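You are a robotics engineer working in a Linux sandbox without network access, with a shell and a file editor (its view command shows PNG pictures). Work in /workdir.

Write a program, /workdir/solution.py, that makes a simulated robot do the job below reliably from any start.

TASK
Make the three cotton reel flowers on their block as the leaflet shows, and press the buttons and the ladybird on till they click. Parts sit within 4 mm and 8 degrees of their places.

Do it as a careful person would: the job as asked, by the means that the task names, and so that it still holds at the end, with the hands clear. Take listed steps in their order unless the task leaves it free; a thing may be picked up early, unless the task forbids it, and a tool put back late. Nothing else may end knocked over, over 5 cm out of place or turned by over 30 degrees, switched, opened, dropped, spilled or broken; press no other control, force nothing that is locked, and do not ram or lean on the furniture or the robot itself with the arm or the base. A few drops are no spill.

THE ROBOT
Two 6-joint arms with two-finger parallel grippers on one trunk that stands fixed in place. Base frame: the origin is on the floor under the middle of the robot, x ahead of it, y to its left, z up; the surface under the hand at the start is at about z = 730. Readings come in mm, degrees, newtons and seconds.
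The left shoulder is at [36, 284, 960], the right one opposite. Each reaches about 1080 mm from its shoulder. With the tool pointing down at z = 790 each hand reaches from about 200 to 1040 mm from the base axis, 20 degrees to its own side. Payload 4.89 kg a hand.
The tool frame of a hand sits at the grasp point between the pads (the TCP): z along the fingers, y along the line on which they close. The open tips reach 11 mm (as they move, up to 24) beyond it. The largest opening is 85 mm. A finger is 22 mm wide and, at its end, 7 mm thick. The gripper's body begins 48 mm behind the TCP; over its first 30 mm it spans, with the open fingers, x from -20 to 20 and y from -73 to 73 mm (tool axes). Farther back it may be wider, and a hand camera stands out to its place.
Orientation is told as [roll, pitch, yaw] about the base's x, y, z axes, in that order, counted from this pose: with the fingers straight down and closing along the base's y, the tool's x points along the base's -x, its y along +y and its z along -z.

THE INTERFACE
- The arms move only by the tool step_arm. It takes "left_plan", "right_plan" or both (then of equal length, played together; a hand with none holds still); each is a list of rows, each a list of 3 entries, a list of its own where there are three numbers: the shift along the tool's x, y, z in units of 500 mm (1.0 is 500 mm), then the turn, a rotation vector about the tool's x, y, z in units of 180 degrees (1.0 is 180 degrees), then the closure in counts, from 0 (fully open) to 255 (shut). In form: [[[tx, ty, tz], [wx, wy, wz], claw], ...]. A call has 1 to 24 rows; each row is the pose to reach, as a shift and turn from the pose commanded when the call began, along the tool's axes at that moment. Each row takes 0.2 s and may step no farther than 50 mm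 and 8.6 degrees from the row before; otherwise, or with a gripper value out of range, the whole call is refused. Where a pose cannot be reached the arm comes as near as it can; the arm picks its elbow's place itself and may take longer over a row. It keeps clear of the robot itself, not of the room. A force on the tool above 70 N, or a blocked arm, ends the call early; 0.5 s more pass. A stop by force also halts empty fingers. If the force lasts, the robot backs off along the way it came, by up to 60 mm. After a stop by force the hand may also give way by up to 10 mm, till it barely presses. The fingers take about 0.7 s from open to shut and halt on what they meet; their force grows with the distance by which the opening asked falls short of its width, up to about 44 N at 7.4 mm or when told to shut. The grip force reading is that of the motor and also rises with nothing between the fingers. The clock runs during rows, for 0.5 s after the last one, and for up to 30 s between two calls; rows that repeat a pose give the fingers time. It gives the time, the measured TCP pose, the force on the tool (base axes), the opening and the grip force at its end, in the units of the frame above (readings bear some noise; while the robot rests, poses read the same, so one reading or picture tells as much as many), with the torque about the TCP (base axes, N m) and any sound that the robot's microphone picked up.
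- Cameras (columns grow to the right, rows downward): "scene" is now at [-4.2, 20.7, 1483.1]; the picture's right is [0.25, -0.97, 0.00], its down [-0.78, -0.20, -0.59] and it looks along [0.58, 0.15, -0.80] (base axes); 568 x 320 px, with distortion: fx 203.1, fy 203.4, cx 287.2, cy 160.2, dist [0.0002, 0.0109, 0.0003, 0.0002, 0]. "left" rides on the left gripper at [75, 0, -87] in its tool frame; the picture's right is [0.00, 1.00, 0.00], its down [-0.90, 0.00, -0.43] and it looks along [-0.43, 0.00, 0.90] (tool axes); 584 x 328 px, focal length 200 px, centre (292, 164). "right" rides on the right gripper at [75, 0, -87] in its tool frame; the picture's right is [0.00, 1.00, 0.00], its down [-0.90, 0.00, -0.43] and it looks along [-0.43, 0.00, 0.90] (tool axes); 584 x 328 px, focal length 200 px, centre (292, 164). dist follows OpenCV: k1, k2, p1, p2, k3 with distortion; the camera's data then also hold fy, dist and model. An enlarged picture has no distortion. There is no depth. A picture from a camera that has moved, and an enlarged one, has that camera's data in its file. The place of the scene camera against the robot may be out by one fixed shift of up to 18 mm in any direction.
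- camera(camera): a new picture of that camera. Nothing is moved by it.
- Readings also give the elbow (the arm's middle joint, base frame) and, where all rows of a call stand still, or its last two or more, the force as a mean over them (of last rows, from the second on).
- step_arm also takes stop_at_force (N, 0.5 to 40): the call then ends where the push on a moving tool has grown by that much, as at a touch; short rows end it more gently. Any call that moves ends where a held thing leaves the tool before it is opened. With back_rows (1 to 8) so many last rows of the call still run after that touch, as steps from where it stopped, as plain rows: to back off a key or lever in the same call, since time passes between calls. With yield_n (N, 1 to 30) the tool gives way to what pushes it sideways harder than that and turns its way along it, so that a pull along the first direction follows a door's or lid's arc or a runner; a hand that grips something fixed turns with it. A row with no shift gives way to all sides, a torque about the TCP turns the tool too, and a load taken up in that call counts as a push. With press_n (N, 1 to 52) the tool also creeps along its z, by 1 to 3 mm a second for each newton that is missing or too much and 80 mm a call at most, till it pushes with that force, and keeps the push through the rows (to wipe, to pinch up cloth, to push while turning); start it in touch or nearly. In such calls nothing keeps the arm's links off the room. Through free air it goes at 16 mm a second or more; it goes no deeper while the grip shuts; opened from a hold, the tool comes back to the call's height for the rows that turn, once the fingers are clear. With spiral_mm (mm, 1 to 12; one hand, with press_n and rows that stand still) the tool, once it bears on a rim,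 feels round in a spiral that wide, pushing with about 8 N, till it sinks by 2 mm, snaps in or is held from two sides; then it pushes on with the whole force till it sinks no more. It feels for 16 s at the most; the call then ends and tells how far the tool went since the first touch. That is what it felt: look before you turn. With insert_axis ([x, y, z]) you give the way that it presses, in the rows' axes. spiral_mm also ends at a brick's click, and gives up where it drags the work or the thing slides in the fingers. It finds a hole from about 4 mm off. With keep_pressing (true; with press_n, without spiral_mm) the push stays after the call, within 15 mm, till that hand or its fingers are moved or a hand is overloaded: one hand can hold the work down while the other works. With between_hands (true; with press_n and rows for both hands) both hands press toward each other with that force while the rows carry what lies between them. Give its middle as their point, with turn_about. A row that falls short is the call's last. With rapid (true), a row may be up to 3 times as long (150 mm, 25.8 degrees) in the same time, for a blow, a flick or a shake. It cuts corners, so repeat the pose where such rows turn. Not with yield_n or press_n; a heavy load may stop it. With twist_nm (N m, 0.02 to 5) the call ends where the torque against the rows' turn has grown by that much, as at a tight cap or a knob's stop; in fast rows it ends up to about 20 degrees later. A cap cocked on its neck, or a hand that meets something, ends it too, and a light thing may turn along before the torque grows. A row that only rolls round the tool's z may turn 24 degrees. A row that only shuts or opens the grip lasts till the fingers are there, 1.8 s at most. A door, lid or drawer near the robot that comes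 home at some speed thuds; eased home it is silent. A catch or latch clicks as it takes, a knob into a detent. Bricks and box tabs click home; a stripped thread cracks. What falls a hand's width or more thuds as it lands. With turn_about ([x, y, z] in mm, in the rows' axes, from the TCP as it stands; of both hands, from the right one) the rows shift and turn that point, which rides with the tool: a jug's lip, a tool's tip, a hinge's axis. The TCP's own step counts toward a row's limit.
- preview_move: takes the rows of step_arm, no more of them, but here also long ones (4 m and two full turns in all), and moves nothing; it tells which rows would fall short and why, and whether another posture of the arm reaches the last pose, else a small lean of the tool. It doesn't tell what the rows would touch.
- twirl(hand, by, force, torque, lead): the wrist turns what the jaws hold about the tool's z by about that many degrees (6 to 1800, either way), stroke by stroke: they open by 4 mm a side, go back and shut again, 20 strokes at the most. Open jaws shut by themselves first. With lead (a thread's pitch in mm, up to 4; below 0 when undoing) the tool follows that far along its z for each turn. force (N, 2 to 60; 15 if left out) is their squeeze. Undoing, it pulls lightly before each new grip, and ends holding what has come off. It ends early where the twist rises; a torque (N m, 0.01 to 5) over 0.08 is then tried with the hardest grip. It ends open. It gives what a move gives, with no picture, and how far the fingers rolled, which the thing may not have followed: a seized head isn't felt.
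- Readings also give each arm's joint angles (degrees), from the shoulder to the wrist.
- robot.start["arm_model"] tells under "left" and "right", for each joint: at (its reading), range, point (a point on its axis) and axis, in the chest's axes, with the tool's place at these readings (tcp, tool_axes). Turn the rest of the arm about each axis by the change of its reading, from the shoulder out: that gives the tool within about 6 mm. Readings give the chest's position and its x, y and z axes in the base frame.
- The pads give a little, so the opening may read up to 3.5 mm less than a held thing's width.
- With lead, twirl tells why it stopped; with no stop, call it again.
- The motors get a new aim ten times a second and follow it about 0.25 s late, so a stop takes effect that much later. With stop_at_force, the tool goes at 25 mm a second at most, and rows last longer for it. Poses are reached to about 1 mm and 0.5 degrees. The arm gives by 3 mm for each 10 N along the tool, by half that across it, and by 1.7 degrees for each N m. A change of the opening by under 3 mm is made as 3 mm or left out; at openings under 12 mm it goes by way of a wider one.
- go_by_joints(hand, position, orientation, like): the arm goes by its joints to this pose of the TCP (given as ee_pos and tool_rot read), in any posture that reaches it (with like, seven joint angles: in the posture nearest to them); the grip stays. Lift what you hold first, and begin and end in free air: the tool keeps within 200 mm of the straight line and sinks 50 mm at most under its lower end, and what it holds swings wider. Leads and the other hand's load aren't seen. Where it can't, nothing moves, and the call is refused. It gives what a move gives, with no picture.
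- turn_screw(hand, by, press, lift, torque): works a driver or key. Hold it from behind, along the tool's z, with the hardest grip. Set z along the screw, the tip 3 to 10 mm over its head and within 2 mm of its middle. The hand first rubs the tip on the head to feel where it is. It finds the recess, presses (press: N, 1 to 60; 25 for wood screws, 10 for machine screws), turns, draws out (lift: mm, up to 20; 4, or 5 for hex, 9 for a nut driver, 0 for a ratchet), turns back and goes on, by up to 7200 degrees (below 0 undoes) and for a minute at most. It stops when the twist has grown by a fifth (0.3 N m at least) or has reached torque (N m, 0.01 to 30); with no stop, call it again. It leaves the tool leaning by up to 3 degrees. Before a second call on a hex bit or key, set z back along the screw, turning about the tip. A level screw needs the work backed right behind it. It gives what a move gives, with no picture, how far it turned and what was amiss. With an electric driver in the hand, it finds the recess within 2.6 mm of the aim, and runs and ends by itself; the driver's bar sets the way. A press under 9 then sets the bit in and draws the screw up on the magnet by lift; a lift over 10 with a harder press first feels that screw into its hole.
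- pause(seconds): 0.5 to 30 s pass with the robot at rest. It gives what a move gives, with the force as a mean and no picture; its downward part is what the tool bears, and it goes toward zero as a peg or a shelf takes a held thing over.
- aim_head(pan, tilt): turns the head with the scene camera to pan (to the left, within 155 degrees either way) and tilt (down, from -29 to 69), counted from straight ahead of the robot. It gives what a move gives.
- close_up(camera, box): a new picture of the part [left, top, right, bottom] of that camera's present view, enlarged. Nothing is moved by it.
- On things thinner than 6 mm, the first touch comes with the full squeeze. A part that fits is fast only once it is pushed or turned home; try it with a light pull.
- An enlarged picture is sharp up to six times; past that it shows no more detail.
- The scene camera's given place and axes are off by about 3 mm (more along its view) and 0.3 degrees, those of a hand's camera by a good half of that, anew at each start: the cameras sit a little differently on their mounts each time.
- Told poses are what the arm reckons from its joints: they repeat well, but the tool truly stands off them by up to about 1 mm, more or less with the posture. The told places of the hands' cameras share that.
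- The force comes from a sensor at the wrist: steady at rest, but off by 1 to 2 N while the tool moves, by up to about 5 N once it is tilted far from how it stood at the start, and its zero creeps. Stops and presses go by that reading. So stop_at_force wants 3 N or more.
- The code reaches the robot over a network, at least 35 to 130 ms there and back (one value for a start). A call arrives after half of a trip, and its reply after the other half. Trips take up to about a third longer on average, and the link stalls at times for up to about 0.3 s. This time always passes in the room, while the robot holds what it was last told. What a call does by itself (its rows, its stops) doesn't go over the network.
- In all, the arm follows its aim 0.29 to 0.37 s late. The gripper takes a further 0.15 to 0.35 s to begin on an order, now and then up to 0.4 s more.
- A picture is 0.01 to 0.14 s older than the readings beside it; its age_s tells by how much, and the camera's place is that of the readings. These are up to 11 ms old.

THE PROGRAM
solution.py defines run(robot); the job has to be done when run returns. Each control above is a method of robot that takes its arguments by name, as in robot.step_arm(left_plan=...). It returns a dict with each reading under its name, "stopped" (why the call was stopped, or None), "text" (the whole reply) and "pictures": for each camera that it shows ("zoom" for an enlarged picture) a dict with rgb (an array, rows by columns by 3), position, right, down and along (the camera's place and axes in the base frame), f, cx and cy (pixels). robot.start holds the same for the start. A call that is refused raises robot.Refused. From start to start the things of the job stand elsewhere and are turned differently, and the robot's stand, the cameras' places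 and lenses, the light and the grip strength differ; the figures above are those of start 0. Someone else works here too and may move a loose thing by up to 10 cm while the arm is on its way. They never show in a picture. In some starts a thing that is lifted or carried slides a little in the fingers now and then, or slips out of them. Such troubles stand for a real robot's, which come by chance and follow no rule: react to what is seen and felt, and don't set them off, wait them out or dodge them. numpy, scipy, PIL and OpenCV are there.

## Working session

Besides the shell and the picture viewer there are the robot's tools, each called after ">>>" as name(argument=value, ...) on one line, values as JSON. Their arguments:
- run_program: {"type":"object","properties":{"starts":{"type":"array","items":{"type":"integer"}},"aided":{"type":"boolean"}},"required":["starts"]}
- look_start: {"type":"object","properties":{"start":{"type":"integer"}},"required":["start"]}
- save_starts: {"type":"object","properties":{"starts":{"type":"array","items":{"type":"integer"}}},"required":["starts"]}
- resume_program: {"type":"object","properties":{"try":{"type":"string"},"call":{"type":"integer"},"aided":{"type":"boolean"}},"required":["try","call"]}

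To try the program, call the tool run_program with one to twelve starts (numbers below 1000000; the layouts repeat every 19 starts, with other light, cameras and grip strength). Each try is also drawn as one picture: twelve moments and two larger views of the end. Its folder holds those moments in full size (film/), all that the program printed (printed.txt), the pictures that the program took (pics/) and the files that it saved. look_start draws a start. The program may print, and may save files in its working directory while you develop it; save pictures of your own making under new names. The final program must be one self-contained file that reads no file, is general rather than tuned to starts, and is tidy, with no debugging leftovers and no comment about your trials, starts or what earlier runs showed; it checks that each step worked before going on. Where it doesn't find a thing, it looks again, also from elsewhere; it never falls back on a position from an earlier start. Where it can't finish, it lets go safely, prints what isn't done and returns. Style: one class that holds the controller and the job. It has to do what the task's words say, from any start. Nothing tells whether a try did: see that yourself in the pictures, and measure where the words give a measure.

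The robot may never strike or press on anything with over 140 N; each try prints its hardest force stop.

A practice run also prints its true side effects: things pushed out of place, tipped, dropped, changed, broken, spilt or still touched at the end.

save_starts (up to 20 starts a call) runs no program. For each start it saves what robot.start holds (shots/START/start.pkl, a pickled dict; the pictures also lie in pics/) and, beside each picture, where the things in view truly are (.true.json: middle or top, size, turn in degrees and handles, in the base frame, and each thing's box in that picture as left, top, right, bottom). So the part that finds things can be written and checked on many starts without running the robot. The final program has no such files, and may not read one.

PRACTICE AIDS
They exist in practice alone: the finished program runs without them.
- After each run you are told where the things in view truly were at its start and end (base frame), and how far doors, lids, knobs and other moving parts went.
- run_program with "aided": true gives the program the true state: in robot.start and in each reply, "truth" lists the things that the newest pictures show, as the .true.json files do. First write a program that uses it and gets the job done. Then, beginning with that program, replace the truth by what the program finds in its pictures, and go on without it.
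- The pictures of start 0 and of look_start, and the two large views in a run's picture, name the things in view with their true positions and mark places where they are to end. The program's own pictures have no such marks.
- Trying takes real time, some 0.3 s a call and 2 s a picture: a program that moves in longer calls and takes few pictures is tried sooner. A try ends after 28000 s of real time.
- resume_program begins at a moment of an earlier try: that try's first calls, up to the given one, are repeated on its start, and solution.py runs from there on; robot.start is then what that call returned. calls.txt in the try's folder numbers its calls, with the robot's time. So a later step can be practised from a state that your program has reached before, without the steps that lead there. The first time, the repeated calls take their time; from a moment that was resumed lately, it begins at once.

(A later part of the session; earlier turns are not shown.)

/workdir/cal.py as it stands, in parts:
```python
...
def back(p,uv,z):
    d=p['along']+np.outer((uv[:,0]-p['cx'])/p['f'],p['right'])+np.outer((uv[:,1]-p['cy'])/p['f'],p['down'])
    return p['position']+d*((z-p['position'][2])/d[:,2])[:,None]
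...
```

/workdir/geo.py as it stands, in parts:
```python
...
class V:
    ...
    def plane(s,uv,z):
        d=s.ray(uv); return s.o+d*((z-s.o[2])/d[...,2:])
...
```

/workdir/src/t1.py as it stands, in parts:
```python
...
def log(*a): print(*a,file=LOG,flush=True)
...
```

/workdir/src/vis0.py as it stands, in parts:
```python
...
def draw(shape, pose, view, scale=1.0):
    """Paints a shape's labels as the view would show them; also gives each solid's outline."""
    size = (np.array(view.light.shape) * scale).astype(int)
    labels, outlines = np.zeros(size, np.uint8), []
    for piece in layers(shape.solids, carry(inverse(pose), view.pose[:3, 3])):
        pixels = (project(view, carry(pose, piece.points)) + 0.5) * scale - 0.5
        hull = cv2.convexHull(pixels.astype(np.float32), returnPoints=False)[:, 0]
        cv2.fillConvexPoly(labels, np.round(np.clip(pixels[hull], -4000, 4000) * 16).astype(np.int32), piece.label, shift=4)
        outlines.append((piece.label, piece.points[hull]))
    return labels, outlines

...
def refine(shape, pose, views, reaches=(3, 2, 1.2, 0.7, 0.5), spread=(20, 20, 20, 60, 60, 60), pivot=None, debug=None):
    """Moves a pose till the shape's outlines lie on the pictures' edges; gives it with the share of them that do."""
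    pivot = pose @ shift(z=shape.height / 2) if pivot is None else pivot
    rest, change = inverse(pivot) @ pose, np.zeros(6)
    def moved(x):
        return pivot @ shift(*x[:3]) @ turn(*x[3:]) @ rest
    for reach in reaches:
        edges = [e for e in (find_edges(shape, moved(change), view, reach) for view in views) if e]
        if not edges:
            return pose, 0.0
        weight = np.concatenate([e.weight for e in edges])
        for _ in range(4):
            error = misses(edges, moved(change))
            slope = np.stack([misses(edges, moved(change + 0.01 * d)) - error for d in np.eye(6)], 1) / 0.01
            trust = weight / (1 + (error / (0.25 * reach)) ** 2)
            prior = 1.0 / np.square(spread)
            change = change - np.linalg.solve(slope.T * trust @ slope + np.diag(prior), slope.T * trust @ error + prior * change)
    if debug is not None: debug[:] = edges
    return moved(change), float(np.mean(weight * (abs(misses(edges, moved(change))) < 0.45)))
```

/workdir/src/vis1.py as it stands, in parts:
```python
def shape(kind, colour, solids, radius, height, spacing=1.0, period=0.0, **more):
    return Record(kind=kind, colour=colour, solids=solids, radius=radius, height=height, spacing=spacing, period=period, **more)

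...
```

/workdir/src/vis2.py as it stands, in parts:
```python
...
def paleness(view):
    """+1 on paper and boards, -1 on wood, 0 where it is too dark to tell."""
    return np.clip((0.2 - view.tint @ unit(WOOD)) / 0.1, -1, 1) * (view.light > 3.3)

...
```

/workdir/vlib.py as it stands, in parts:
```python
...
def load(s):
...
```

View /workdir/pics/m.png

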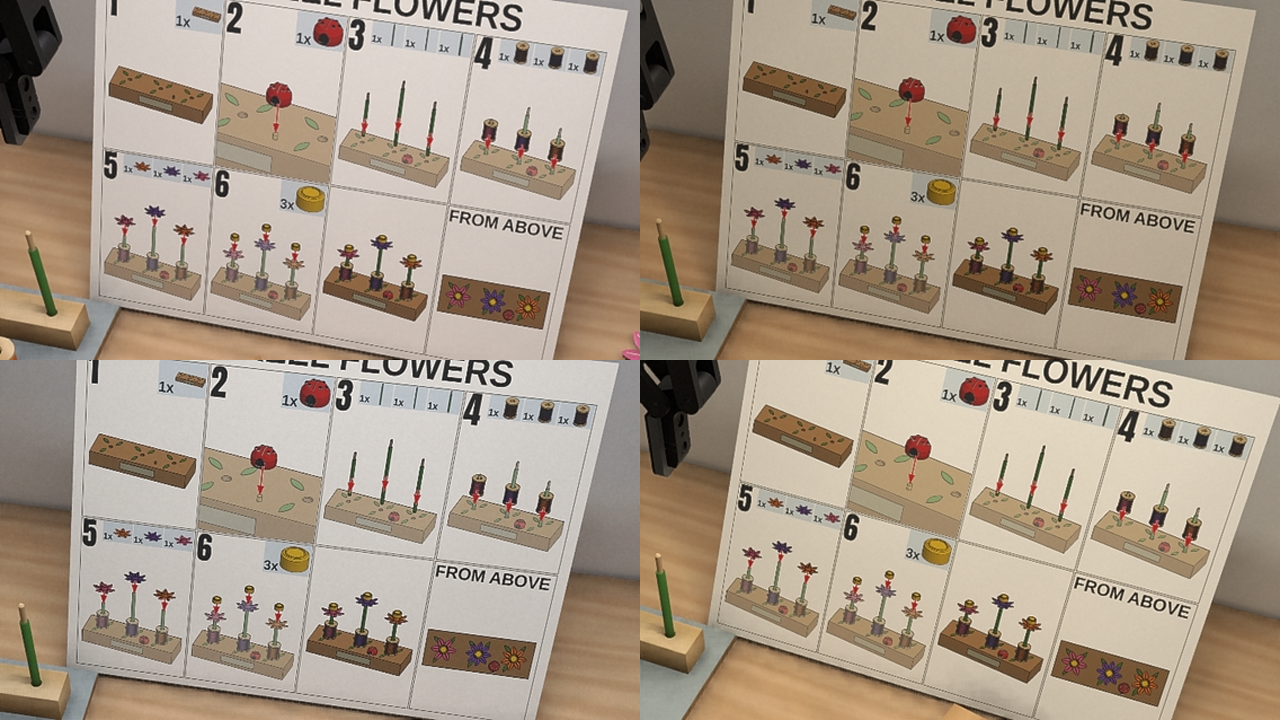

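```bash
cd /workdir && ls runs/010_start0 runs/012_start26 && grep -n -i -m6 "heard" -r runs/010_start0/*.txt | cut -c1-300; cat runs/012_start26/log.txt | cut -c1-420 | head -12; sed -n 1,12p runs/010_start0/calls.txt | cut -c1-200; python3 - <<'E'
import pickle
d=pickle.load(open('/workdir/runs/010_start0/out.pkl','rb'))
print(type(d), len(d))
for x in (d.items() if isinstance(d,dict) else d):
    print(str(x)[:90].replace('\n',' '))
E
cat dev1.py
```

```text
runs/010_start0:
calls.txt
film
film.png
log.txt
out.pkl
p01_lb.png
p02_lb.png
p03_lb.png
p04_lb.png
p05_st.png
p06_st.png
p07_st.png
p08_st.png
p09_st.png
p10_reel.png
p11_reel.png
p12_reel.png
p13_reel.png
p14_reel.png
p15_reel.png
p16_reel.png
p17_reel.png
p18_fl.png
p19_fl.png
p20_fl.png
p21_bt.png
p22_bt.png
p23_bt.png
p24_end.png
pics
printed.txt
solution.py

runs/012_start26:
calls.txt
film
film.png
log.txt
printed.txt
solution.py
runs/010_start0/log.txt:11:press 10 right 22.7 [499.1, 197.5, 791.4] [-0.1, 0.0, 126.8] F [-2.2, -1.5, 10.6] op 25.2 43.8 stop: None ['heard: snap']
runs/010_start0/log.txt:81:grip 32 {} right 164.0 [454.7, 195.0, 920.5] [0.5, -0.8, -0.2] F [-0.3, -0.2, 1.2] op 32.5 0.3 stop: None ['heard: thud']
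15 ['stopped', 'text', 'right hand would fall short', 'truth', 'pictures'] right hand would fall short: row 7, 8, 9, 10, 11, 12, 13, 14, 15 (row 7: the arm would meet the other arm; short by 2.0 mm and 5.0 degrees; another posture of the arm reaches the last pose)
[-140, -134, -128, -122, -116, -109, -103, -97, -91, -84, -78, -72, -65, -59, -52]
['clock: 26.6', 'right_ee_pos: [492.6, 250.3, 871.9]', 'right_tool_rot: [9.0, -5.4, -58.1]', 'right_contact_force: [-0.1, 0.9, -0.1]', 'right_wrist_torque: [-0.13, -0.02, -0.02]', 'right_opening: 85.2', 'right_gripper_force: 0.1', 'right_joint angles: [49.9, 45.7, 0.0, 68.1, 120.9, 97.9, 107.1]', 'right_elbow: [251.0, -183.0, 1257.1]', 'right hand out of reach, approached as far as the arm can: row 7 (row 7: the arm 
(310, -287, 755) 154 every row is in reach
(286, -162, 755) 219 every row is in reach
(300, -420, 760) 108 right hand would fall short: row 1 (row 1: the arm would meet the robot's body; short by 52.0 mm and 0.0 degrees; another posture of the arm reaches the last pose)
(300, -420, 830) 150 right hand would fall short: row 1 (row 1: the arm would meet the robot's body; short by 5.0 mm and 0.0 degrees; no clear posture reaches the last pose from here; it does with the tool turned by [-11.0, 11.0, 0.0] degrees about the base axes)
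(300, -420, 900) 207 every row is in reach
(280, -420, 950) 244 every row is in reach
(260, -420, 1000) 286 right hand would fall short: row 1 (row 1: the arm would meet the robot's body; short by 13.0 mm and 0.0 degrees; no clear posture reaches the last pose from here; it does with the tool turned by [-15.0, 0.0, 0.0] degrees about the base axes)
(330, -420, 760) 141 right hand would fall short: row 1 (row 1: the arm would meet the robot's body; short by 14.0 mm and 0.0 degrees; no clear posture reaches the last pose from here; it does with the tool turned by [-11.0, 11.0, 0.0] degrees about the base axes)
(315, -420, 760) 124 right hand would fall short: row 1 (row 1: the arm would meet the robot's body; short by 36.0 mm and 0.0 degrees; no clear posture reaches the last pose from here; it does with the tool turned by [-11.0, 11.0, 0.0] degrees about the base axes)
1 2.4 s step_arm
2 6.3 s step_arm
3 7.9 s step_arm
4 9.1 s step_arm
5 11.3 s step_arm
6 12.5 s step_arm
7 14.3 s step_arm
8 15.7 s step_arm
9 16.9 s step_arm
10 17.0 s close_up
11 20.2 s step_arm
12 20.3 s close_up
<class 'list'> 24
{'tag': 'lb', 'pic': {'position': array([544. , 137.5, 888.8]), 'right': array([-7.997e-01
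{'tag': 'lb', 'pic': {'position': array([544.6, 137.6, 880.1]), 'right': array([-7.998e-01
{'tag': 'lb', 'pic': {'position': array([543.7, 138. , 877.8]), 'right': array([-0.801 , -
{'tag': 'lb', 'pic': {'position': array([543.8, 136.6, 931. ]), 'right': array([-0.8009, -
{'tag': 'st', 'pic': {'position': array([511.8, 536.6, 962.9]), 'right': array([ 6.e-04,  
{'tag': 'st', 'pic': {'position': array([ 508.9,  537. , 1137.4]), 'right': array([7.0e-04
{'tag': 'st', 'pic': {'position': array([377.3, 190.7, 989. ]), 'right': array([ 2.0e-04, 
{'tag': 'st', 'pic': {'position': array([378. , 190.8, 960.5]), 'right': array([ 3.e-04,  
{'tag': 'st', 'pic': {'position': array([ 376.2,  190.7, 1037.3]), 'right': array([-1.0e-0
{'tag': 'reel', 'pic': {'position': array([362.8, 499.3, 891. ]), 'right': array([ 8.019e-
{'tag': 'reel', 'pic': {'position': array([362.8, 499.3, 891. ]), 'right': array([ 8.019e-
{'tag': 'reel', 'pic': {'position': array([ 453.6,  190.3, 1070. ]), 'right': array([ 0.79
{'tag': 'reel', 'pic': {'position': array([  -4.2,   20.7, 1483.1]), 'right': array([ 0.24
{'tag': 'reel', 'pic': {'position': array([ 453.4,  190. , 1049.5]), 'right': array([ 0.79
{'tag': 'reel', 'pic': {'position': array([  -4.2,   20.7, 1483.1]), 'right': array([ 0.24
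{'tag': 'reel', 'pic': {'position': array([453.6, 189.5, 944.4]), 'right': array([ 0.7987,
{'tag': 'reel', 'pic': {'position': array([  -4.2,   20.7, 1483.1]), 'right': array([ 0.24
{'tag': 'fl', 'pic': {'position': array([ 377.1,  193.5, 1032.4]), 'right': array([ 0.0043
{'tag': 'fl', 'pic': {'position': array([ 377.5,  193. , 1009.8]), 'right': array([ 0.0042
{'tag': 'fl', 'pic': {'position': array([ 374.7,  192.4, 1087.3]), 'right': array([4.2e-03
{'tag': 'bt', 'pic': {'position': array([ 376. ,  192.2, 1027.9]), 'right': array([ 4.8e-0
{'tag': 'bt', 'pic': {'position': array([ 376.1,  192.4, 1024. ]), 'right': array([ 5.e-03
{'tag': 'bt', 'pic': {'position': array([ 377.5,  195. , 1005.2]), 'right': array([0.0045,
{'tag': 'end', 'pic': {'position': array([  -4.1,   20.8, 1483.1]), 'right': array([ 0.245
import numpy as np, cv2, pickle
from scipy.spatial.transform import Rotation as Rot
R0=np.diag([-1.,1,-1])
LOG=open('log.txt','w')
def log(*a): print(*a,file=LOG,flush=True)
def rpy2R(r): return Rot.from_euler('xyz',r,degrees=True).as_matrix()@R0
def R2rpy(R): return Rot.from_matrix(R@R0).as_euler('xyz',degrees=True)
def toolR(yaw,pitch=0): return Rot.from_euler('z',yaw,degrees=True).as_matrix()@Rot.from_euler('y',pitch,degrees=True).as_matrix()@R0
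def cl(w): return int(round(255*(1-w/85)))
class D:
    def __init__(s,robot):
        s.r=robot; s.s=robot.start; s.claw={'left':0,'right':0}; s.truth=robot.start.get('truth',[]); s.out=[]
    def pose(s,h): return np.array(s.s[h+'_ee_pos'],float),rpy2R(s.s[h+'_tool_rot'])
    def rep(s,h,tag):
        log(tag,h,s.s['clock'],s.s[h+'_ee_pos'],s.s[h+'_tool_rot'],'F',s.s[h+'_contact_force'],'op',s.s[h+'_opening'],s.s[h+'_gripper_force'],'stop:',s.s['stopped'],[l for l in s.s['text'].split('\n') if not l.startswith(('left','right','chest','head','clock'))])
    def move(s,h,p=None,R=None,w=None,step=45,astep=8,hold=0,**kw):
        p0,Ra=s.pose(h)
        p=p0 if p is None else np.array(p,float); R=Ra if R is None else R
        if w is not None: s.claw[h]=cl(w)
        d=Ra.T@(p-p0); wv=Rot.from_matrix(Ra.T@R).as_rotvec(degrees=True)
        n=int(max(1,np.ceil(np.linalg.norm(d)/step),np.ceil(np.linalg.norm(wv)/astep)))
        rows=[[list(d*(i+1)/n/500),list(wv*(i+1)/n/180),s.claw[h]] for i in range(n)]
        if n>24:
            s.s=s.r.step_arm(**{h+'_plan':rows[:24]},**kw)
            if s.s['stopped']: s.rep(h,'part'); return s.s
            return s.move(h,p,R,step=step,astep=astep,**kw)
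        s.s=s.r.step_arm(**{h+'_plan':(rows+[rows[-1]]*hold)[:24]},**kw)
        s.rep(h,f'move {np.round(p,1)} {kw}')
        return s.s
    def grip(s,h,w,n=4,**kw):
        s.claw[h]=cl(w); s.s=s.r.step_arm(**{h+'_plan':[[[0,0,0],[0,0,0],s.claw[h]]]*n},**kw); s.rep(h,f'grip {w} {kw}')
    def cam(s,h):
        p,R=s.pose(h)
        return dict(position=p+R@[75,0,-87],right=R@[0,1,0],down=R@[-.903,0,-.43],along=R@[-.43,0,.903],f=200.1,cx=292,cy=164)
    def proj(s,c,P):
        d=np.array(P,float)-c['position']; z=d@c['along']
        return np.array([c['cx']+c['f']*(d@c['right'])/z,c['cy']+c['f']*(d@c['down'])/z]),z
    def zoom(s,h,P,half,tag=''):
        c=s.cam(h) if h!='scene' else s.r.start['pictures']['scene']
        (u,v),z=s.proj(c,P); r=half*c['f']/z
        box=[max(0,u-r*1.78),max(0,v-r),min(584 if h!='scene' else 568,u+r*1.78),min(328 if h!='scene' else 320,v+r)]
        r=s.r.close_up(camera=h,box=[float(b) for b in box]); z=r['pictures']['zoom']
        s.truth=r.get('truth',[])
        if 'left_ee_pos' in r: s.s=r
        s.out.append(dict(tag=tag,pic=z,hand=h,state={k:v for k,v in s.s.items() if k!='pictures'},truth=s.truth)); cv2.imwrite(f'p{len(s.out):02d}_{tag}.png',z['rgb'][...,::-1])
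        pickle.dump(s.out,open('out.pkl','wb'))
        return z
    def T(s,name): return [t for t in s.r.start['truth'] if t['name']==name]
    def C(s,name,i=0): return np.array(s.T(name)[i]['centre'],float)
```

```bash
cd /workdir && df -h . | tail -1 && ls runs/011_start19/pics | head -8 && ls runs/011_start19/pics | wc -l && du -sh runs && cat > src/a_geo.py <<'E'
"""Builds the three cotton reel flowers on their block, in the order of the leaflet.

Lengths are in mm and angles in degrees. A pose is a 4 x 4 matrix in the base frame. A part's frame has its
origin in the middle of its underside and z along its axis; the block's frame lies in the middle of its top.
"""
import itertools
from types import SimpleNamespace as Record

import cv2
import numpy as np
from scipy import ndimage
from scipy.optimize import least_squares
from scipy.spatial.transform import Rotation

# The robot.
SIDES = {"left": 1.0, "right": -1.0}
WIDE = 85.0
UP = np.array([0.0, 0.0, 1.0])
DOWN = np.diag([-1.0, 1.0, -1.0, 1.0])
CAMERA_PLACE = np.array([75.0, 0.0, -87.3])
CAMERA_TILT = -25.463

# Where a thing lies in the tool's frame while it is looked at, with an empty and with a full hand.
AROUND = np.array([(65, 80, 70), (-20, 0, 70), (65, -80, 70)], float)
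PAST = np.array([(55, 75, 70), (55, -75, 70)], float)

# The kit.
BLOCK_HEIGHT, BOARD_HEIGHT, RACK_HEIGHT = 36.0, 8.0, 34.0
HOLE_DEPTH, PIN_LENGTH, HUB_HEIGHT = 24.0, 19.0, 12.0
PEG = (41.0, -24.0)
FLOWERS = ((-82.0, "short", 114.0, "pink", 6), (0.0, "long", 169.0, "purple", 8), (82.0, "medium", 141.0, "orange", 7))
LEAVES = np.array([(f[0] + x, y, 0) for f in FLOWERS for x, y in ((-17.6, 21.1), (15.7, 22.8), (-13.4, -23.8))])
LEAFLET = np.array([(0, -210, 0), (0, 210, 0), (135, 210, 265), (135, -210, 265)], float)
BOARD = np.array([(x, y, BOARD_HEIGHT) for x, y in ((-140, -100), (-140, 100), (140, 100), (140, -100))])

# Colours are points (log red/green, log blue/green); each hue is a range of directions and a least distance.
WOOD = np.array([0.23, -0.29])
HUES = {"purple": (38, 85, 0.35), "pink": (5, 38, 0.4), "red": (-25, 3, 0.7), "orange": (-66, -35, 0.72),
        "yellow": (-97, -68, 0.6), "green": (-160, -100, 0.2)}
OWN, TIMBER, DARK, UNSEEN = 1, 2, 3, 9


# ---------------------------------------------------------------- geometry

def norm(vector):
    return np.linalg.norm(vector, axis=-1)


def unit(vector):
    return vector / np.maximum(norm(vector), 1e-9)[..., None]


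def shift(x=0.0, y=0.0, z=0.0):
    pose = np.eye(4)
    pose[:3, 3] = x, y, z
    return pose


def turn(x=0.0, y=0.0, z=0.0):
    pose = np.eye(4)
    pose[:3, :3] = Rotation.from_rotvec([x, y, z], degrees=True).as_matrix()
    return pose


def carry(pose, points):
    return np.asarray(points, float) @ pose[:3, :3].T + pose[:3, 3]


def inverse(pose):
    return np.linalg.inv(pose)


def wrap(angle, period=360.0):
    return (angle + period / 2) % period - period / 2


def rotvec(pose):
    return Rotation.from_matrix(pose[:3, :3]).as_rotvec(degrees=True)


def tilt_to(axis):
    """The level rotation vector that tips the vertical over to an axis."""
    return unit(np.cross(UP, axis + 1e-7)) * np.degrees(np.arccos(np.clip(axis[2], -1, 1)))


def split(pose):
    """An orientation as a level tilt that follows a yaw."""
    tilt = tilt_to(pose[:3, 2])
    rest = turn(*-tilt) @ pose
    return tilt, np.degrees(np.arctan2(rest[1, 0], rest[0, 0]))


def upright(pose):
    return shift(*pose[:3, 3]) @ turn(z=split(pose)[1])


def tool(point, yaw, lean=0.0):
    """A tool pose that points down; a lean takes the wrist toward the yaw's direction and raises the camera."""
    return shift(*point) @ turn(z=yaw) @ turn(y=lean) @ DOWN


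def ranked(options):
    """The items of (cost, item) pairs that have a finite cost, cheapest first."""
    return sorted((option for option in options if np.isfinite(option[0])), key=lambda option: option[0])


def fingertip(opening):
    """How far the fingertips reach beyond the TCP."""
    return np.sqrt(57.15 ** 2 - (opening / 2 - 6) ** 2) - 32.85


def hand_spheres(opening):
    """The gripper with its camera as rows of x, y, z, radius in the tool's frame."""
    tip, face = fingertip(opening), opening / 2
    finger = [(x, face + y, tip, 0.7) for x in (-11, 0, 11) for y in (0, 7)]
    finger += [(x, face + 3.5, tip - z, 4.5) for x in (-7.5, 0, 7.5) for z in (4, 12, 22, 32)]
    finger += [(x, face + y, tip - z, r) for x in (-5, 5) for y, z, r in ((8, 19, 9), (12, 33, 12))]
    finger += [(x, face + y, tip - z, 15) for x in (-8, 8) for y, z in ((20, 50), (4, 52))]
    finger += [(x, y, z, 18) for x in (-6, 6) for y, z in ((face / 2 + 40, tip - 72), (56, -78), (22, -64))]
    spheres = [(x, side * y, z, r) for x, y, z, r in finger for side in (-1, 1)]
    spheres += [(0, 0, -63, 18)] + [(0, 0, z, 43) for z in (-106, -130, -160, -190)]
    spheres += [(80, 0, -98, 23), (55, 0, -100, 15)] + [(-41, 0, z, 23) for z in (-88, -104)]
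    return np.array(spheres, float)


def prism(pose, top, radius=0.0, half_x=0.0, half_y=0.0):
    """An obstacle that rises from the floor: a rectangle, grown by a radius."""
    yaw = np.arctan2(pose[1, 0], pose[0, 0])
    return [pose[0, 3], pose[1, 3], np.cos(yaw), np.sin(yaw), half_x, half_y, radius, top]


def gaps(points, prisms):
    """The distance from each point to the nearest prism."""
    x, y, cos, sin, half_x, half_y, radius, top = np.transpose(prisms)
    dx, dy = points[:, :1] - x, points[:, 1:2] - y
    aside = np.hypot(np.maximum(abs(dx * cos + dy * sin) - half_x, 0), np.maximum(abs(dy * cos - dx * sin) - half_y, 0))
    return np.hypot(np.maximum(aside - radius, 0), np.maximum(points[:, 2:] - top, 0)).min(1)


MOUNT = shift(*CAMERA_PLACE) @ turn(y=CAMERA_TILT) @ turn(z=90)


# ---------------------------------------------------------------- the parts

def solid(points, label=OWN, plane=None):
    """A convex piece of a part; one with a plane is hidden by the main body from behind that plane."""
    return Record(points=np.array(points, float), label=label, plane=plane)


def lathe(profile, count=32):
    angles = np.linspace(0, 2 * np.pi, count, endpoint=False)
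    return np.array([(r * np.cos(a), r * np.sin(a), z) for r, z in profile for a in angles])


def facing(z, sign):
    return np.array([0, 0, sign, -sign * z], float)


def bore(radius, z, sign):
    return solid(lathe([(radius, z)], 20), DARK, facing(z, sign))


def ball(centre, radius):
    return lathe([(radius * np.cos(a), radius * np.sin(a)) for a in np.radians(np.arange(-75, 76, 25))], 12) + centre


def hold(width, height, depth, lean=0.0, side=0.0, cost=0.0):
    """A grip in the part's frame that puts its axis, at a height, so deep behind the fingertips."""
    pose = tool((0, 0, height), 0, lean) @ shift(x=-side, z=depth - fingertip(width))
    return Record(pose=pose, width=width, lean=lean, cost=cost)


def side_holds(width, height, leans, depths):
    """Grips with the corners of the fingers, for a part that lies on its side or back."""
    return [hold(width, height, depth, sign * lean, side, 3 + 6 / (1 + depth) + abs(side) / 5)
            for lean in leans for sign in (1, -1) for depth in depths for side in (-5, 0, 5)]


def button_shape():
    solids = [solid(lathe([(11, 0), (11, 8.9), (9.7, 10.4)])), bore(2.7, 0, -1)]
    return Record(kind="button", colour="yellow", solids=solids, radius=11, height=10.5, period=0, spacing=1.0,
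                  area=490, breadth=22, standoff=35, holds=[hold(22, 5, 3), hold(22, 5, 1, cost=3)],
                  turning=side_holds(22, 5, range(42, 140, 8), (2, 5)))


def ladybird_shape():
    profile = np.array([(12.2, 0), (12.3, 6.1), (11, 8.9), (9.05, 11.9), (4.8, 14.35)])
    head = ball((0, -10.6, 4.8), 4.6)
    head = head[norm(head[:, :2]) > np.interp(head[:, 2], profile[:, 1], profile[:, 0]) - 0.6]
    solids = [solid(lathe(profile)), solid(head, DARK, np.array([0, -0.95, 0.3, -13])), bore(2.7, 0, -1)]
    for x, y, z in ((4.9, -3.6, 13.6), (8.8, 1.6, 12.3), (4.4, 6.4, 12.95)):
        for spot in np.array([(x, y, z), (-x, y, z)]):
            normal = unit(spot + UP)
            solids.append(solid(ball(spot, 1.45), DARK, np.r_[normal, -normal @ spot]))
    return Record(kind="ladybird", colour="red", solids=solids, radius=12.5, height=14.5, period=360, spacing=1.0,
                  area=470, breadth=25, standoff=35, holds=[hold(25, 5, 3), hold(25, 5, 1.5, cost=3)],
                  turning=side_holds(25, 4, range(42, 140, 8), (2, 5)))


def flower_shape(colour, count):
    widths = np.array([0.6, 0.92, 1, 0.75, 0.21]) * {6: 6.8, 7: 6.2, 8: 5.8}[count]
    petal = [(r, side * w, z) for r, w, z in zip((8, 13, 18, 24, 29), widths, (1.5, 1.4, 1.9, 3.2, 5.2)) for side in (-1, 1)]
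    solids = [solid(carry(turn(z=360 * k / count), petal)) for k in range(count)]
    solids += [solid(lathe([(8.1, 0), (8.1, HUB_HEIGHT)], 20)), bore(2.8, HUB_HEIGHT, 1), bore(2.8, 0, -1)]
    return Record(kind="flower", colour=colour, solids=solids, radius=29, height=HUB_HEIGHT, period=360 / count,
                  spacing=1.5, area=1200, breadth=49, standoff=35, holds=[hold(16, 9, 3.2)],
                  turning=side_holds(56, 5, range(108, 140, 6), (2, 4)))


def reel_shape(colour):
    solids = [solid(lathe([(14.6, 4), (14.6, 36)])),
              solid(lathe([(16, 36), (16, 40)]), TIMBER, facing(36, 1)), bore(4.4, 38.3, 1),
              solid(lathe([(16, 0), (16, 4)]), TIMBER, facing(4, -1)), bore(4.4, 1.7, -1)]
    holds = [hold(31, 27, depth, lean, cost=abs(lean - 58) / 6 + (13 - depth) / 4) for lean in (52, 58, 66) for depth in (13, 8)]
    return Record(kind="reel", colour=colour, solids=solids, radius=16, height=40, period=0, spacing=1.3,
                  area=600, breadth=28, standoff=50, holds=holds, turning=side_holds(31, 20, (45, 55), (8,)))


def stem_shape(length):
    shoulder = length - PIN_LENGTH
    solids = [solid(lathe([(4, 0), (4, shoulder)], 20)),
              solid(lathe([(2.5, shoulder), (2.5, length - 1.5), (1.5, length)], 20), TIMBER, facing(shoulder, 1))]
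    holds = [hold(8, length - 36, 18)] + side_holds(8, length - 45, (56, 64, 72), (0, 1.5))
    return Record(kind="stem", colour="green", solids=solids, radius=4, height=length, period=0, spacing=1.2,
                  standoff=70, holds=holds, turning=[])


def leaflet_steps():
    """The parts in the order of fitting: each with its seat on the block, how far above the seat it
    starts to engage, and the part that shows where that is."""
    def part(name, shape, seat, entry, guide=None):
        return Record(name=name, shape=shape, seat=seat, entry=entry, guide=guide, placed=False,
                      clicks=shape.kind in ("button", "ladybird"))
    columns = []
    for x, size, length, colour, petals in FLOWERS:
        tip = length - HOLE_DEPTH
        stem = part(f"{size} stem", stem_shape(length), shift(x, 0, -HOLE_DEPTH), HOLE_DEPTH)
        reel = part(f"{colour} reel", reel_shape(colour), shift(x), tip, stem)
        flower = part(f"{colour} flower", flower_shape(colour, petals), shift(x, 0, tip - PIN_LENGTH), PIN_LENGTH, stem)
        stub = PIN_LENGTH - HUB_HEIGHT
        button = part(f"button on the {colour} flower", button_shape(), shift(x, 0, tip - stub), stub, flower)
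        columns.append((stem, reel, flower, button))
    return [part("ladybird", ladybird_shape(), shift(*PEG), 6.0)] + [part for step in zip(*columns) for part in step]


def middle_of(shape, pose):
    return carry(pose, (0, 0, shape.height / 2))

E
cat > src/b_vis.py <<'E'

# ---------------------------------------------------------------- pictures

def camera_of(picture):
    pose = shift(*picture["position"])
    pose[:3, :3] = Rotation.from_matrix(np.c_[picture["right"], picture["down"], picture["along"]]).as_matrix()
    return Record(pose=pose, focal=picture["f"], centre=np.array([picture["cx"], picture["cy"]]) - 0.5)


def make_view(picture):
    """A picture as log brightness and log colour ratios, with its camera."""
    logs = np.log(cv2.GaussianBlur(picture["rgb"].astype(np.float32), (0, 0), 0.9) + 5)
    return Record(**vars(camera_of(picture)), light=logs.mean(2), tint=logs[..., ::2] - logs[..., 1:2], maps={})


def depth_of(view, points):
    return (points - view.pose[:3, 3]) @ view.pose[:3, 2]


def project(view, points):
    local = (points - view.pose[:3, 3]) @ view.pose[:3, :3]
    return local[..., :2] / np.maximum(local[..., 2:], 1) * view.focal + view.centre


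def rays(view, pixels):
    flat = (np.asarray(pixels, float) - view.centre) / view.focal
    return unit(np.concatenate([flat, np.ones_like(flat[..., :1])], -1) @ view.pose[:3, :3].T)


def at_height(view, pixels, height):
    along, eye = rays(view, pixels), view.pose[:3, 3]
    return eye + along * (height - eye[2]) / np.minimum(along[..., 2:], -0.02)


def meeting_point(views, pixels):
    across = [np.eye(3) - np.outer(ray, ray) for ray in map(rays, views, pixels)]
    return np.linalg.solve(sum(across), sum(a @ view.pose[:3, 3] for a, view in zip(across, views)))


def sample(image, pixels):
    return ndimage.map_coordinates(image, [pixels[..., 1], pixels[..., 0]], order=1, mode="nearest")


def blank(image, view, points):
    cv2.fillConvexPoly(image, cv2.convexHull(np.clip(project(view, points), -4000, 4000).astype(np.int32)), 0)


def colour_cast(views):
    """By how much the wood in the middle of these views differs from its true colour."""
    tints = np.concatenate([view.tint[60:220, 150:430].reshape(-1, 2) for view in views])
    wood = tints[(tints[:, 0] > 0.1) & (tints[:, 1] < -0.1)]
    return (np.median(wood, 0) - WOOD if len(wood) else np.zeros(2)).astype(np.float32)


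def likeness(view, colour):
    """Positive where a view shows the colour."""
    if colour not in view.maps:
        low, high, least = HUES[colour]
        low, high = np.radians([low, high])
        red, blue = view.tint[..., 0], view.tint[..., 1]
        if colour == "orange":  # wood in shadow comes close to orange
            least = np.interp(view.light, (3.0, 4.0, 4.5, 5.0), (0.88, 0.79, 0.6, 0.5))
        sides = np.minimum(blue * np.cos(low) - red * np.sin(low), red * np.sin(high) - blue * np.cos(high))
        view.maps[colour] = np.minimum(np.hypot(red, blue) - least, 3 * sides).astype(np.float32)
    return view.maps[colour]


def clumps(view, colour, height, free=True, gap=0.0):
    """The patches of a colour, joined across small gaps, measured as if they lay at a height."""
    strength = likeness(view, colour)
    mask = (strength > 0) & (np.asarray(free) > 0)
    drop = view.pose[2, 3] - height
    if gap:
        mask = ndimage.binary_opening(mask, np.ones((2, 2)))
    labels = ndimage.label(ndimage.maximum_filter(mask, 2 * int(gap * view.focal / drop / 2) + 1))[0] * mask
    found = []
    for number, box in enumerate(ndimage.find_objects(labels), 1):
        pixels = np.argwhere(labels[box] == number)[:, ::-1] + (box[1].start, box[0].start)
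        if len(pixels) < 10:
            continue
        points = at_height(view, pixels, height)
        areas = depth_of(view, points) ** 3 / view.focal ** 2 / drop
        middle = areas @ points / areas.sum()
        across = unit(np.cross(UP, middle - view.pose[:3, 3] + 1e-6))
        found.append(Record(view=view, colour=colour, points=points, middle=middle, pixel=project(view, middle),
                            area=areas.sum(), breadth=np.ptp(points @ across),
                            box=cv2.minAreaRect(points[:, :2].astype(np.float32)),
                            vivid=np.percentile(strength[pixels[:, 1], pixels[:, 0]], 90),
                            cut=pixels.min() == 0 or (pixels.max(0) + 1 == mask.shape[::-1]).any()))
    return found


# ---------------------------------------------------------------- the block and the room

def whole_leaves(view, height):
    """The leaves painted on the block that a close view shows in full."""
    leaves = [leaf for leaf in clumps(view, "green", height) if 85 < leaf.area < 140 and max(leaf.box[1]) < 30 and not leaf.cut]
    usual = np.percentile([leaf.area for leaf in leaves] or [1], 65)
    return [leaf for leaf in leaves if abs(leaf.area / usual - 1) < 0.07]


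def match_leaves(leaves, slack=4.0):
    """The block pose that explains most of these leaves, and about how many it explains."""
    best, most = None, 0
    spots = np.array([complex(*leaf.middle[:2]) for leaf in leaves])
    model = LEAVES[:, 0] + 1j * LEAVES[:, 1]
    for a, b in itertools.combinations(spots, 2):
        for c, d in itertools.permutations(model, 2):
            if abs(c - d) > 60 and abs(abs(a - b) - abs(c - d)) < slack:
                spin = np.exp(1j * np.angle((a - b) / (c - d)))
                middle = (a + b - spin * (c + d)) / 2
                misfit = abs((middle + spin * model)[:, None] - spots).min(1)
                score = np.maximum(1 - (misfit / slack / 2) ** 2, 0).sum()
                if score > most:
                    best = shift(middle.real, middle.imag, leaves[0].middle[2]) @ turn(z=np.degrees(np.angle(spin)))
                    most = score
    return best, most


def pair_leaves(leaves, block, slack):
    """Each leaf that lies near one of the block's, with that one's place on the block."""
    distances = [norm(carry(block, LEAVES) - leaf.middle) for leaf in leaves]
    return [(leaf, LEAVES[d.argmin()]) for leaf, d in zip(leaves, distances) if d.min() < slack]


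def leaf_misses(pairs, block):
    return np.ravel([(at_height(leaf.view, leaf.pixel, block[2, 3]) - carry(block, place))[:2] for leaf, place in pairs])


def mosaic(tiles, table, grain=1.5):
    """Joins views taken from one place into a single one that looks straight down."""
    pose = shift(*tiles[0].pose[:3, 3]) @ turn(z=-90) @ turn(x=180)
    view = Record(pose=pose, focal=(pose[2, 3] - table) / grain, centre=np.zeros(2), maps={})
    view.centre = -project(view, np.array([1000, 880, table]))
    points = at_height(view, np.dstack(np.meshgrid(np.arange(1400 // grain), np.arange(800 // grain))), table)
    joined, best = np.zeros(points.shape, np.float32), np.zeros(points.shape[:2])
    for tile in tiles:
        pixels = project(tile, points).astype(np.float32)
        margin = np.minimum(pixels, np.array(tile.light.shape[::-1]) - 1 - pixels).min(2)
        better = margin > best
        joined[better] = cv2.remap(np.dstack([tile.light, tile.tint]), pixels, None, cv2.INTER_LINEAR)[better]
        best = np.maximum(best, margin)
    view.light, view.tint = joined[..., 0], joined[..., 1:]
    return view


def paleness(view):
    """+1 on paper and boards, -1 on wood, 0 where it is too dark to tell."""
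    return (np.clip((0.2 - view.tint @ unit(WOOD)) / 0.1, -1, 1) * (view.light > 3.3)).astype(np.float32)


def border(corners, counts, inset):
    """Points so far inside a flat outline, so many along each of its sides."""
    sides = zip(corners, np.roll(corners, -1, 0), np.roll(corners, -2, 0), counts)
    return np.vstack([np.linspace(a, b, count + 2)[1:-1] + inset * unit(c - b) for a, b, c, count in sides])


def best_placing(view, image, inner, outer, xs, ys, table):
    """The level pose at which an image is highest at the inner points and lowest at the outer ones."""
    points = np.vstack([inner, outer])
    signs = np.r_[np.ones(len(inner)) / len(inner), -np.ones(len(outer)) / len(outer)]
    axes = xs, ys, np.arange(-12, 13, 4)
    for blur, step in ((4, 2.5), (1.5, 0.8), (1, 0)):
        x, y, yaw = (grid.reshape(-1, 1) for grid in np.meshgrid(*axes))
        level = (points[:, 0] + 1j * points[:, 1]) * np.exp(1j * np.radians(yaw)) + x + 1j * y
        world = np.dstack([level.real, level.imag, np.broadcast_to(points[:, 2] + table, level.shape)])
        k = (sample(cv2.GaussianBlur(image, (0, 0), blur), project(view, world)) @ signs).argmax()
        axes = [values[k, 0] + np.arange(-4, 5) * step * scale for values, scale in ((x, 1), (y, 1), (yaw, 0.4))]
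    return shift(x[k, 0], y[k, 0], table) @ turn(z=yaw[k, 0])


def find_leaflet(view, table):
    """The pose of the middle of the leaflet's lower edge."""
    foot = np.vstack([LEAFLET[:2], LEAFLET[[1, 0]] + 0.35 * (LEAFLET[2] - LEAFLET[1])])
    inner = np.vstack([border(foot, (16, 7, 0, 7), 5), border(foot, (10, 0, 0, 0), 45)])
    outer = border(foot, (16, 7, 0, 7), -5)
    return best_placing(view, paleness(view), inner, outer, np.arange(450, 860, 8), np.arange(-150, 450, 8), table)


def find_boards(view, leaflet):
    image = paleness(view)
    blank(image, view, carry(leaflet, LEAFLET))
    inner = np.vstack([border(BOARD, (7, 9, 7, 9), 6), border(BOARD, (3, 3, 3, 3), 50)])
    outer = border(BOARD, (7, 9, 7, 9), -6)
    x, y, table = leaflet[:3, 3]
    return [best_placing(view, image, inner, outer, np.arange(x - 270, x - 20, 8), y + side * np.arange(150, 420, 8), table)
            for side in SIDES.values()]


def size_up(clump, table):
    """Gives a clump its rough middle, its length if it is a stem, and the prism that keeps the hand off it."""
    view, eye = clump.view, clump.view.pose[:3, 3]
    (x, y), (long, short), angle = clump.box
    lying = shift(x, y) @ turn(z=angle), 4, long / 2, short / 2
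    clump.foot, clump.length = None, max(long, short) + PIN_LENGTH
    if clump.area > 4000:
        clump.prism = prism(lying[0], table + 70, *lying[1:])
    elif clump.colour == "green":
        points = at_height(view, project(view, clump.points), table + RACK_HEIGHT)
        spans = norm((points - eye)[:, :2])
        clump.prism = prism(lying[0], table + 20, *lying[1:])
        if clump.breadth < 16:  # it points away from the camera, as an upright thing does
            clump.foot = points[spans < spans.min() + 8].mean(0)
            top = eye[2] - (eye[2] - clump.foot[2]) * (spans.min() + 8) / spans.max() + PIN_LENGTH
            clump.length = top - (clump.foot[2] - 20)
            clump.middle = np.r_[clump.foot[:2], (top + clump.foot[2]) / 2]
            clump.prism = prism(shift(*clump.foot), top + 8, 10)
    elif clump.colour not in ("red", "yellow") and clump.breadth < 37:
        clump.middle = at_height(view, clump.pixel, table + 22)
        clump.prism = prism(shift(*clump.middle), table + 52, 24)
    else:
        clump.prism = prism(shift(*clump.middle), table + 28, max(clump.breadth / 2 + 6, 15))
    return clump


def unlikeness(clump, shape):
    """How badly a clump suits a shape; up to about 1 for the part itself."""
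    if clump.colour != shape.colour or clump.area > 4000:
        return np.inf
    if shape.kind == "stem":
        return abs(clump.length - shape.height) / 14
    return abs(np.log(clump.area / shape.area)) + 2 * abs(np.log(max(clump.breadth, 1) / shape.breadth))


# ---------------------------------------------------------------- fitting parts to pictures

def draw(shape, pose, view, scale=1.0):
    """Paints a shape's labels as the view would show them; also gives each solid's outline."""
    eye = np.r_[carry(inverse(pose), view.pose[:3, 3]), 1]
    behind = [piece.plane is not None and piece.plane @ eye < 0 for piece in shape.solids]
    order = [p for p, b in zip(shape.solids, behind) if b][::-1] + [p for p, b in zip(shape.solids, behind) if not b]
    labels, outlines = np.zeros((np.array(view.light.shape) * scale).astype(int), np.uint8), []
    for piece in order:
        pixels = (project(view, carry(pose, piece.points)) + 0.5) * scale - 0.5
        hull = cv2.convexHull(pixels.astype(np.float32), returnPoints=False)[:, 0]
        cv2.fillConvexPoly(labels, np.round(np.clip(pixels[hull], -4000, 4000) * 16).astype(np.int32), piece.label, shift=4)
        outlines.append((piece.label, piece.points[hull]))
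    return labels, outlines


def outline_points(shape, pose, view):
    """Points on a shape's visible outlines: their pixels, outward normals and the labels on either side."""
    labels, outlines = draw(shape, pose, view)
    points, onward, inner = [], [], []
    for label, loop in outlines:
        loop = np.vstack([loop, loop[:1]])
        length = np.r_[0, np.cumsum(norm(np.diff(loop, axis=0)))]
        marks = np.arange(0.5, length[-1] - 0.5, shape.spacing)
        before, here, after = (np.stack([np.interp(marks + d, length, c) for c in loop.T], 1) for d in (-0.4, 0, 0.4))
        points.append(here)
        onward.append(here + after - before)
        inner.append(np.full(len(marks), label))
    points, onward, inner = np.vstack(points), np.vstack(onward), np.concatenate(inner)
    pixels = project(view, carry(pose, points))
    normal = unit(project(view, carry(pose, onward)) - pixels) @ [[0, -1], [1, 0]]
    inside, outer = (ndimage.map_coordinates(labels, (pixels + d * normal).T[::-1], order=0, cval=UNSEEN) for d in (-1.6, 2.2))
    keep = (inside == inner) & (outer != inner) & (outer != UNSEEN)
    return [values[keep] for values in (points, pixels, normal, inner, outer)]


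def find_edges(shape, pose, view, reach):
    """Pairs the outline points with the nearest edge of the right kind in the picture."""
    points, pixels, normal, inner, outer = outline_points(shape, pose, view)
    if not len(points):
        return None
    size = np.maximum(depth_of(view, carry(pose, points)), 20) / view.focal
    span, rim = np.ceil((reach + 1.5) / np.median(size)) + 1, int(1.5 / np.median(size))
    steps = np.arange(-span, span + 0.1, 0.5)
    track = pixels[:, None] + steps[:, None] * normal[:, None]
    own = sample(likeness(view, shape.colour), track)
    profiles = -own, sample(view.light, track), sample(view.tint[..., 0], track), sample(view.tint[..., 1], track)
    fading, light, red, blue = (6 * ndimage.gaussian_filter1d(p, 1.5, order=1, mode="nearest") for p in profiles)
    change = np.sqrt(light ** 2 / 3 + red ** 2 + blue ** 2)
    behind, beyond = (ndimage.maximum_filter1d(own, 2 * rim + 1, origin=origin) > -0.05 for origin in (rim, -rim))
    leaving, entering = (np.sqrt(change * np.clip(sign * fading, 0, change)) for sign in (1, -1))
    strength = np.select([(inner == OWN)[:, None], (inner == DARK)[:, None], (outer == OWN)[:, None]],
                         [leaving * behind, light / 2, entering * beyond], change)
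    peak = (strength * np.exp(-0.5 * (steps * size[:, None] / reach) ** 2))[:, 3:-3].argmax(1) + 3
    left, top, right = (strength[np.arange(len(peak)), peak + d] for d in (-2, 0, 2))
    offset = steps[peak] + np.clip((right - left) / np.maximum(4 * top - 2 * left - 2 * right, 1e-6), -1, 1)
    return Record(view=view, points=points, normal=normal * size[:, None], found=pixels + offset[:, None] * normal,
                  weight=np.clip(top / 0.12 - 0.3, 0, 1))


def edge_misses(edges, pose):
    return np.concatenate([((project(e.view, carry(pose, e.points)) - e.found) * e.normal).sum(1) for e in edges])


def refine(shape, pose, views, reach=3.0, spread=(20, 20, 20, 60, 60, 60), pivot=None):
    """Moves a pose till the shape's outlines lie on the pictures' edges; gives it with the share of them that do.
    The spread says how far it may well be off, along and about the pivot's axes."""
    pivot = pose @ shift(z=shape.height / 2) if pivot is None else pivot
    rest, change, prior = inverse(pivot) @ pose, np.zeros(6), 1.0 / np.square(spread)

    def moved(by):
        return pivot @ shift(*by[:3]) @ turn(*by[3:]) @ rest

    for within in np.geomspace(reach, 0.5, 5 if reach <= 3 else 7):
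        edges = [e for e in (find_edges(shape, moved(change), view, within) for view in views) if e]
        if not edges:
            return pose, 0.0
        weight = np.concatenate([e.weight for e in edges])
        for _ in range(4):
            error = edge_misses(edges, moved(change))
            slope = np.stack([edge_misses(edges, moved(change + 0.01 * d)) - error for d in np.eye(6)], 1) / 0.01
            trusted = slope.T * weight / (1 + (4 * error / within) ** 2)
            change = change - np.linalg.solve(trusted @ slope + np.diag(prior), trusted @ error + prior * change)
    return moved(change), float(np.mean(weight * (abs(edge_misses(edges, moved(change))) < 0.45)))


def patch(shape, view, near, scale):
    """The mask of the shape's colour round a place, reduced by a scale."""
    mask = cv2.resize(likeness(view, shape.colour), None, fx=scale, fy=scale, interpolation=cv2.INTER_AREA) > 0
    labels, count = ndimage.label(mask)
    if not count:
        return None
    numbers = np.arange(1, count + 1)
    middles = np.array(ndimage.center_of_mass(mask, labels, numbers))[:, ::-1]
    reach = np.hypot(shape.radius, shape.height / 2) * scale * view.focal / depth_of(view, near)
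    nearness = np.exp(-(norm(middles - project(view, near) * scale) / reach) ** 2)
    chief = np.argmax(ndimage.sum(mask, labels, numbers) * nearness)
    return np.isin(labels, numbers[norm(middles - middles[chief]) < reach])


def search(shape, views, near, scale=0.3):
    """Finds the pose of a compact part from several views, whichever way it lies; gives it with its quality."""
    masks = [patch(shape, view, near, scale) for view in views]
    if any(mask is None for mask in masks):
        return None, 0.0
    middles = [np.argwhere(mask).mean(0)[::-1] for mask in masks]
    middle = meeting_point(views, [(m + 0.5) / scale - 0.5 for m in middles])

    def overlap(pose):
        shares, aims = [], []
        for view, mask, seen in zip(views, masks, middles):
            pixels = np.argwhere(draw(shape, pose, view, scale)[0] == OWN)[:, ::-1]
            slide = seen - pixels.mean(0) if len(pixels) else np.zeros(2)
            common = sample(mask.astype(np.float32), pixels + slide).sum()
            shares.append(common / (len(pixels) + mask.sum() - common))
            aims.append(project(view, middle_of(shape, pose)) + slide / scale)
        return np.mean(shares), shift(*meeting_point(views, aims) - middle_of(shape, pose)) @ pose

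    def best_spin(pose, step):
        return max((overlap(pose @ turn(z=spin)) for spin in np.arange(0, shape.period or 1, step)), key=lambda o: o[0])

    results = []
    tilts = {"reel": (20, 90), "flower": (20, 162, 180), "button": (35, 90, 145, 180), "ladybird": (32, 90, 150, 180)}
    for tilt in (0,) + tilts[shape.kind]:
        headings = range(0, 360 if tilt % 180 else 1, 20 if tilt == 90 else 45)
        guesses = [shift(*middle) @ turn(z=heading) @ turn(y=tilt) @ shift(z=-shape.height / 2) for heading in headings]
        pose = max((best_spin(guess, min(shape.period / 5, 30) or 1) for guess in guesses), key=lambda o: o[0])[1]
        pose, share = refine(shape, pose, views)
        if shape.kind == "ladybird":
            pose, share = refine(shape, best_spin(pose, 10)[1], views)
        results.append((pose, share * overlap(pose)[0]))
    return max(results, key=lambda result: result[1])


def trace_stem(shape, views, near, table, grain=2.5):
    """Finds a standing or lying stem as the space that is green in every view; gives its pose and quality."""
    axes = [np.arange(-90, 91, grain) + near[0], np.arange(-90, 91, grain) + near[1], np.arange(0, 200, grain) + table]
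    points = np.stack(np.meshgrid(*axes, indexing="ij"), -1)
    green = np.all([sample(np.pad(likeness(view, "green"), 1), project(view, points) + 1) > 0 for view in views], 0)
    labels, count = ndimage.label(green, np.ones((3, 3, 3)))
    bodies = [body for body in (points[labels == n] for n in range(1, count + 1)) if norm(np.ptp(body, axis=0)) > 45]
    if not bodies:
        return None, 0.0
    body = min(bodies, key=lambda b: norm(b - near).min())
    middle = body.mean(0)
    axis = np.linalg.svd(body - middle, full_matrices=False)[2][0]
    results = []
    for way in [axis * np.sign(axis[2])] if abs(axis[2]) > 0.8 else [axis, -axis]:
        shoulder = middle + way * (((body - middle) @ way).max() - 5 * abs(way[2]))
        pose, share = refine(shape, shift(*shoulder) @ turn(*tilt_to(way)) @ shift(z=PIN_LENGTH - shape.height), views, 6)
        spare = ((body - pose[:3, 3]) @ way).min()  # the rack hides the foot of a stem that stands in it
        if abs(spare - (20 if way[2] > 0.8 else 0)) < 13:
            results.append((pose, share))
    return max(results, key=lambda result: result[1], default=(None, 0.0))

E
```

```text
/dev/vda        252G  2.3G   79G   3% /
000_left.json
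000_left.png
000_right.json
000_right.png
000_scene.json
000_scene.png
003_scene.json
003_scene.png
148
806M	runs
```

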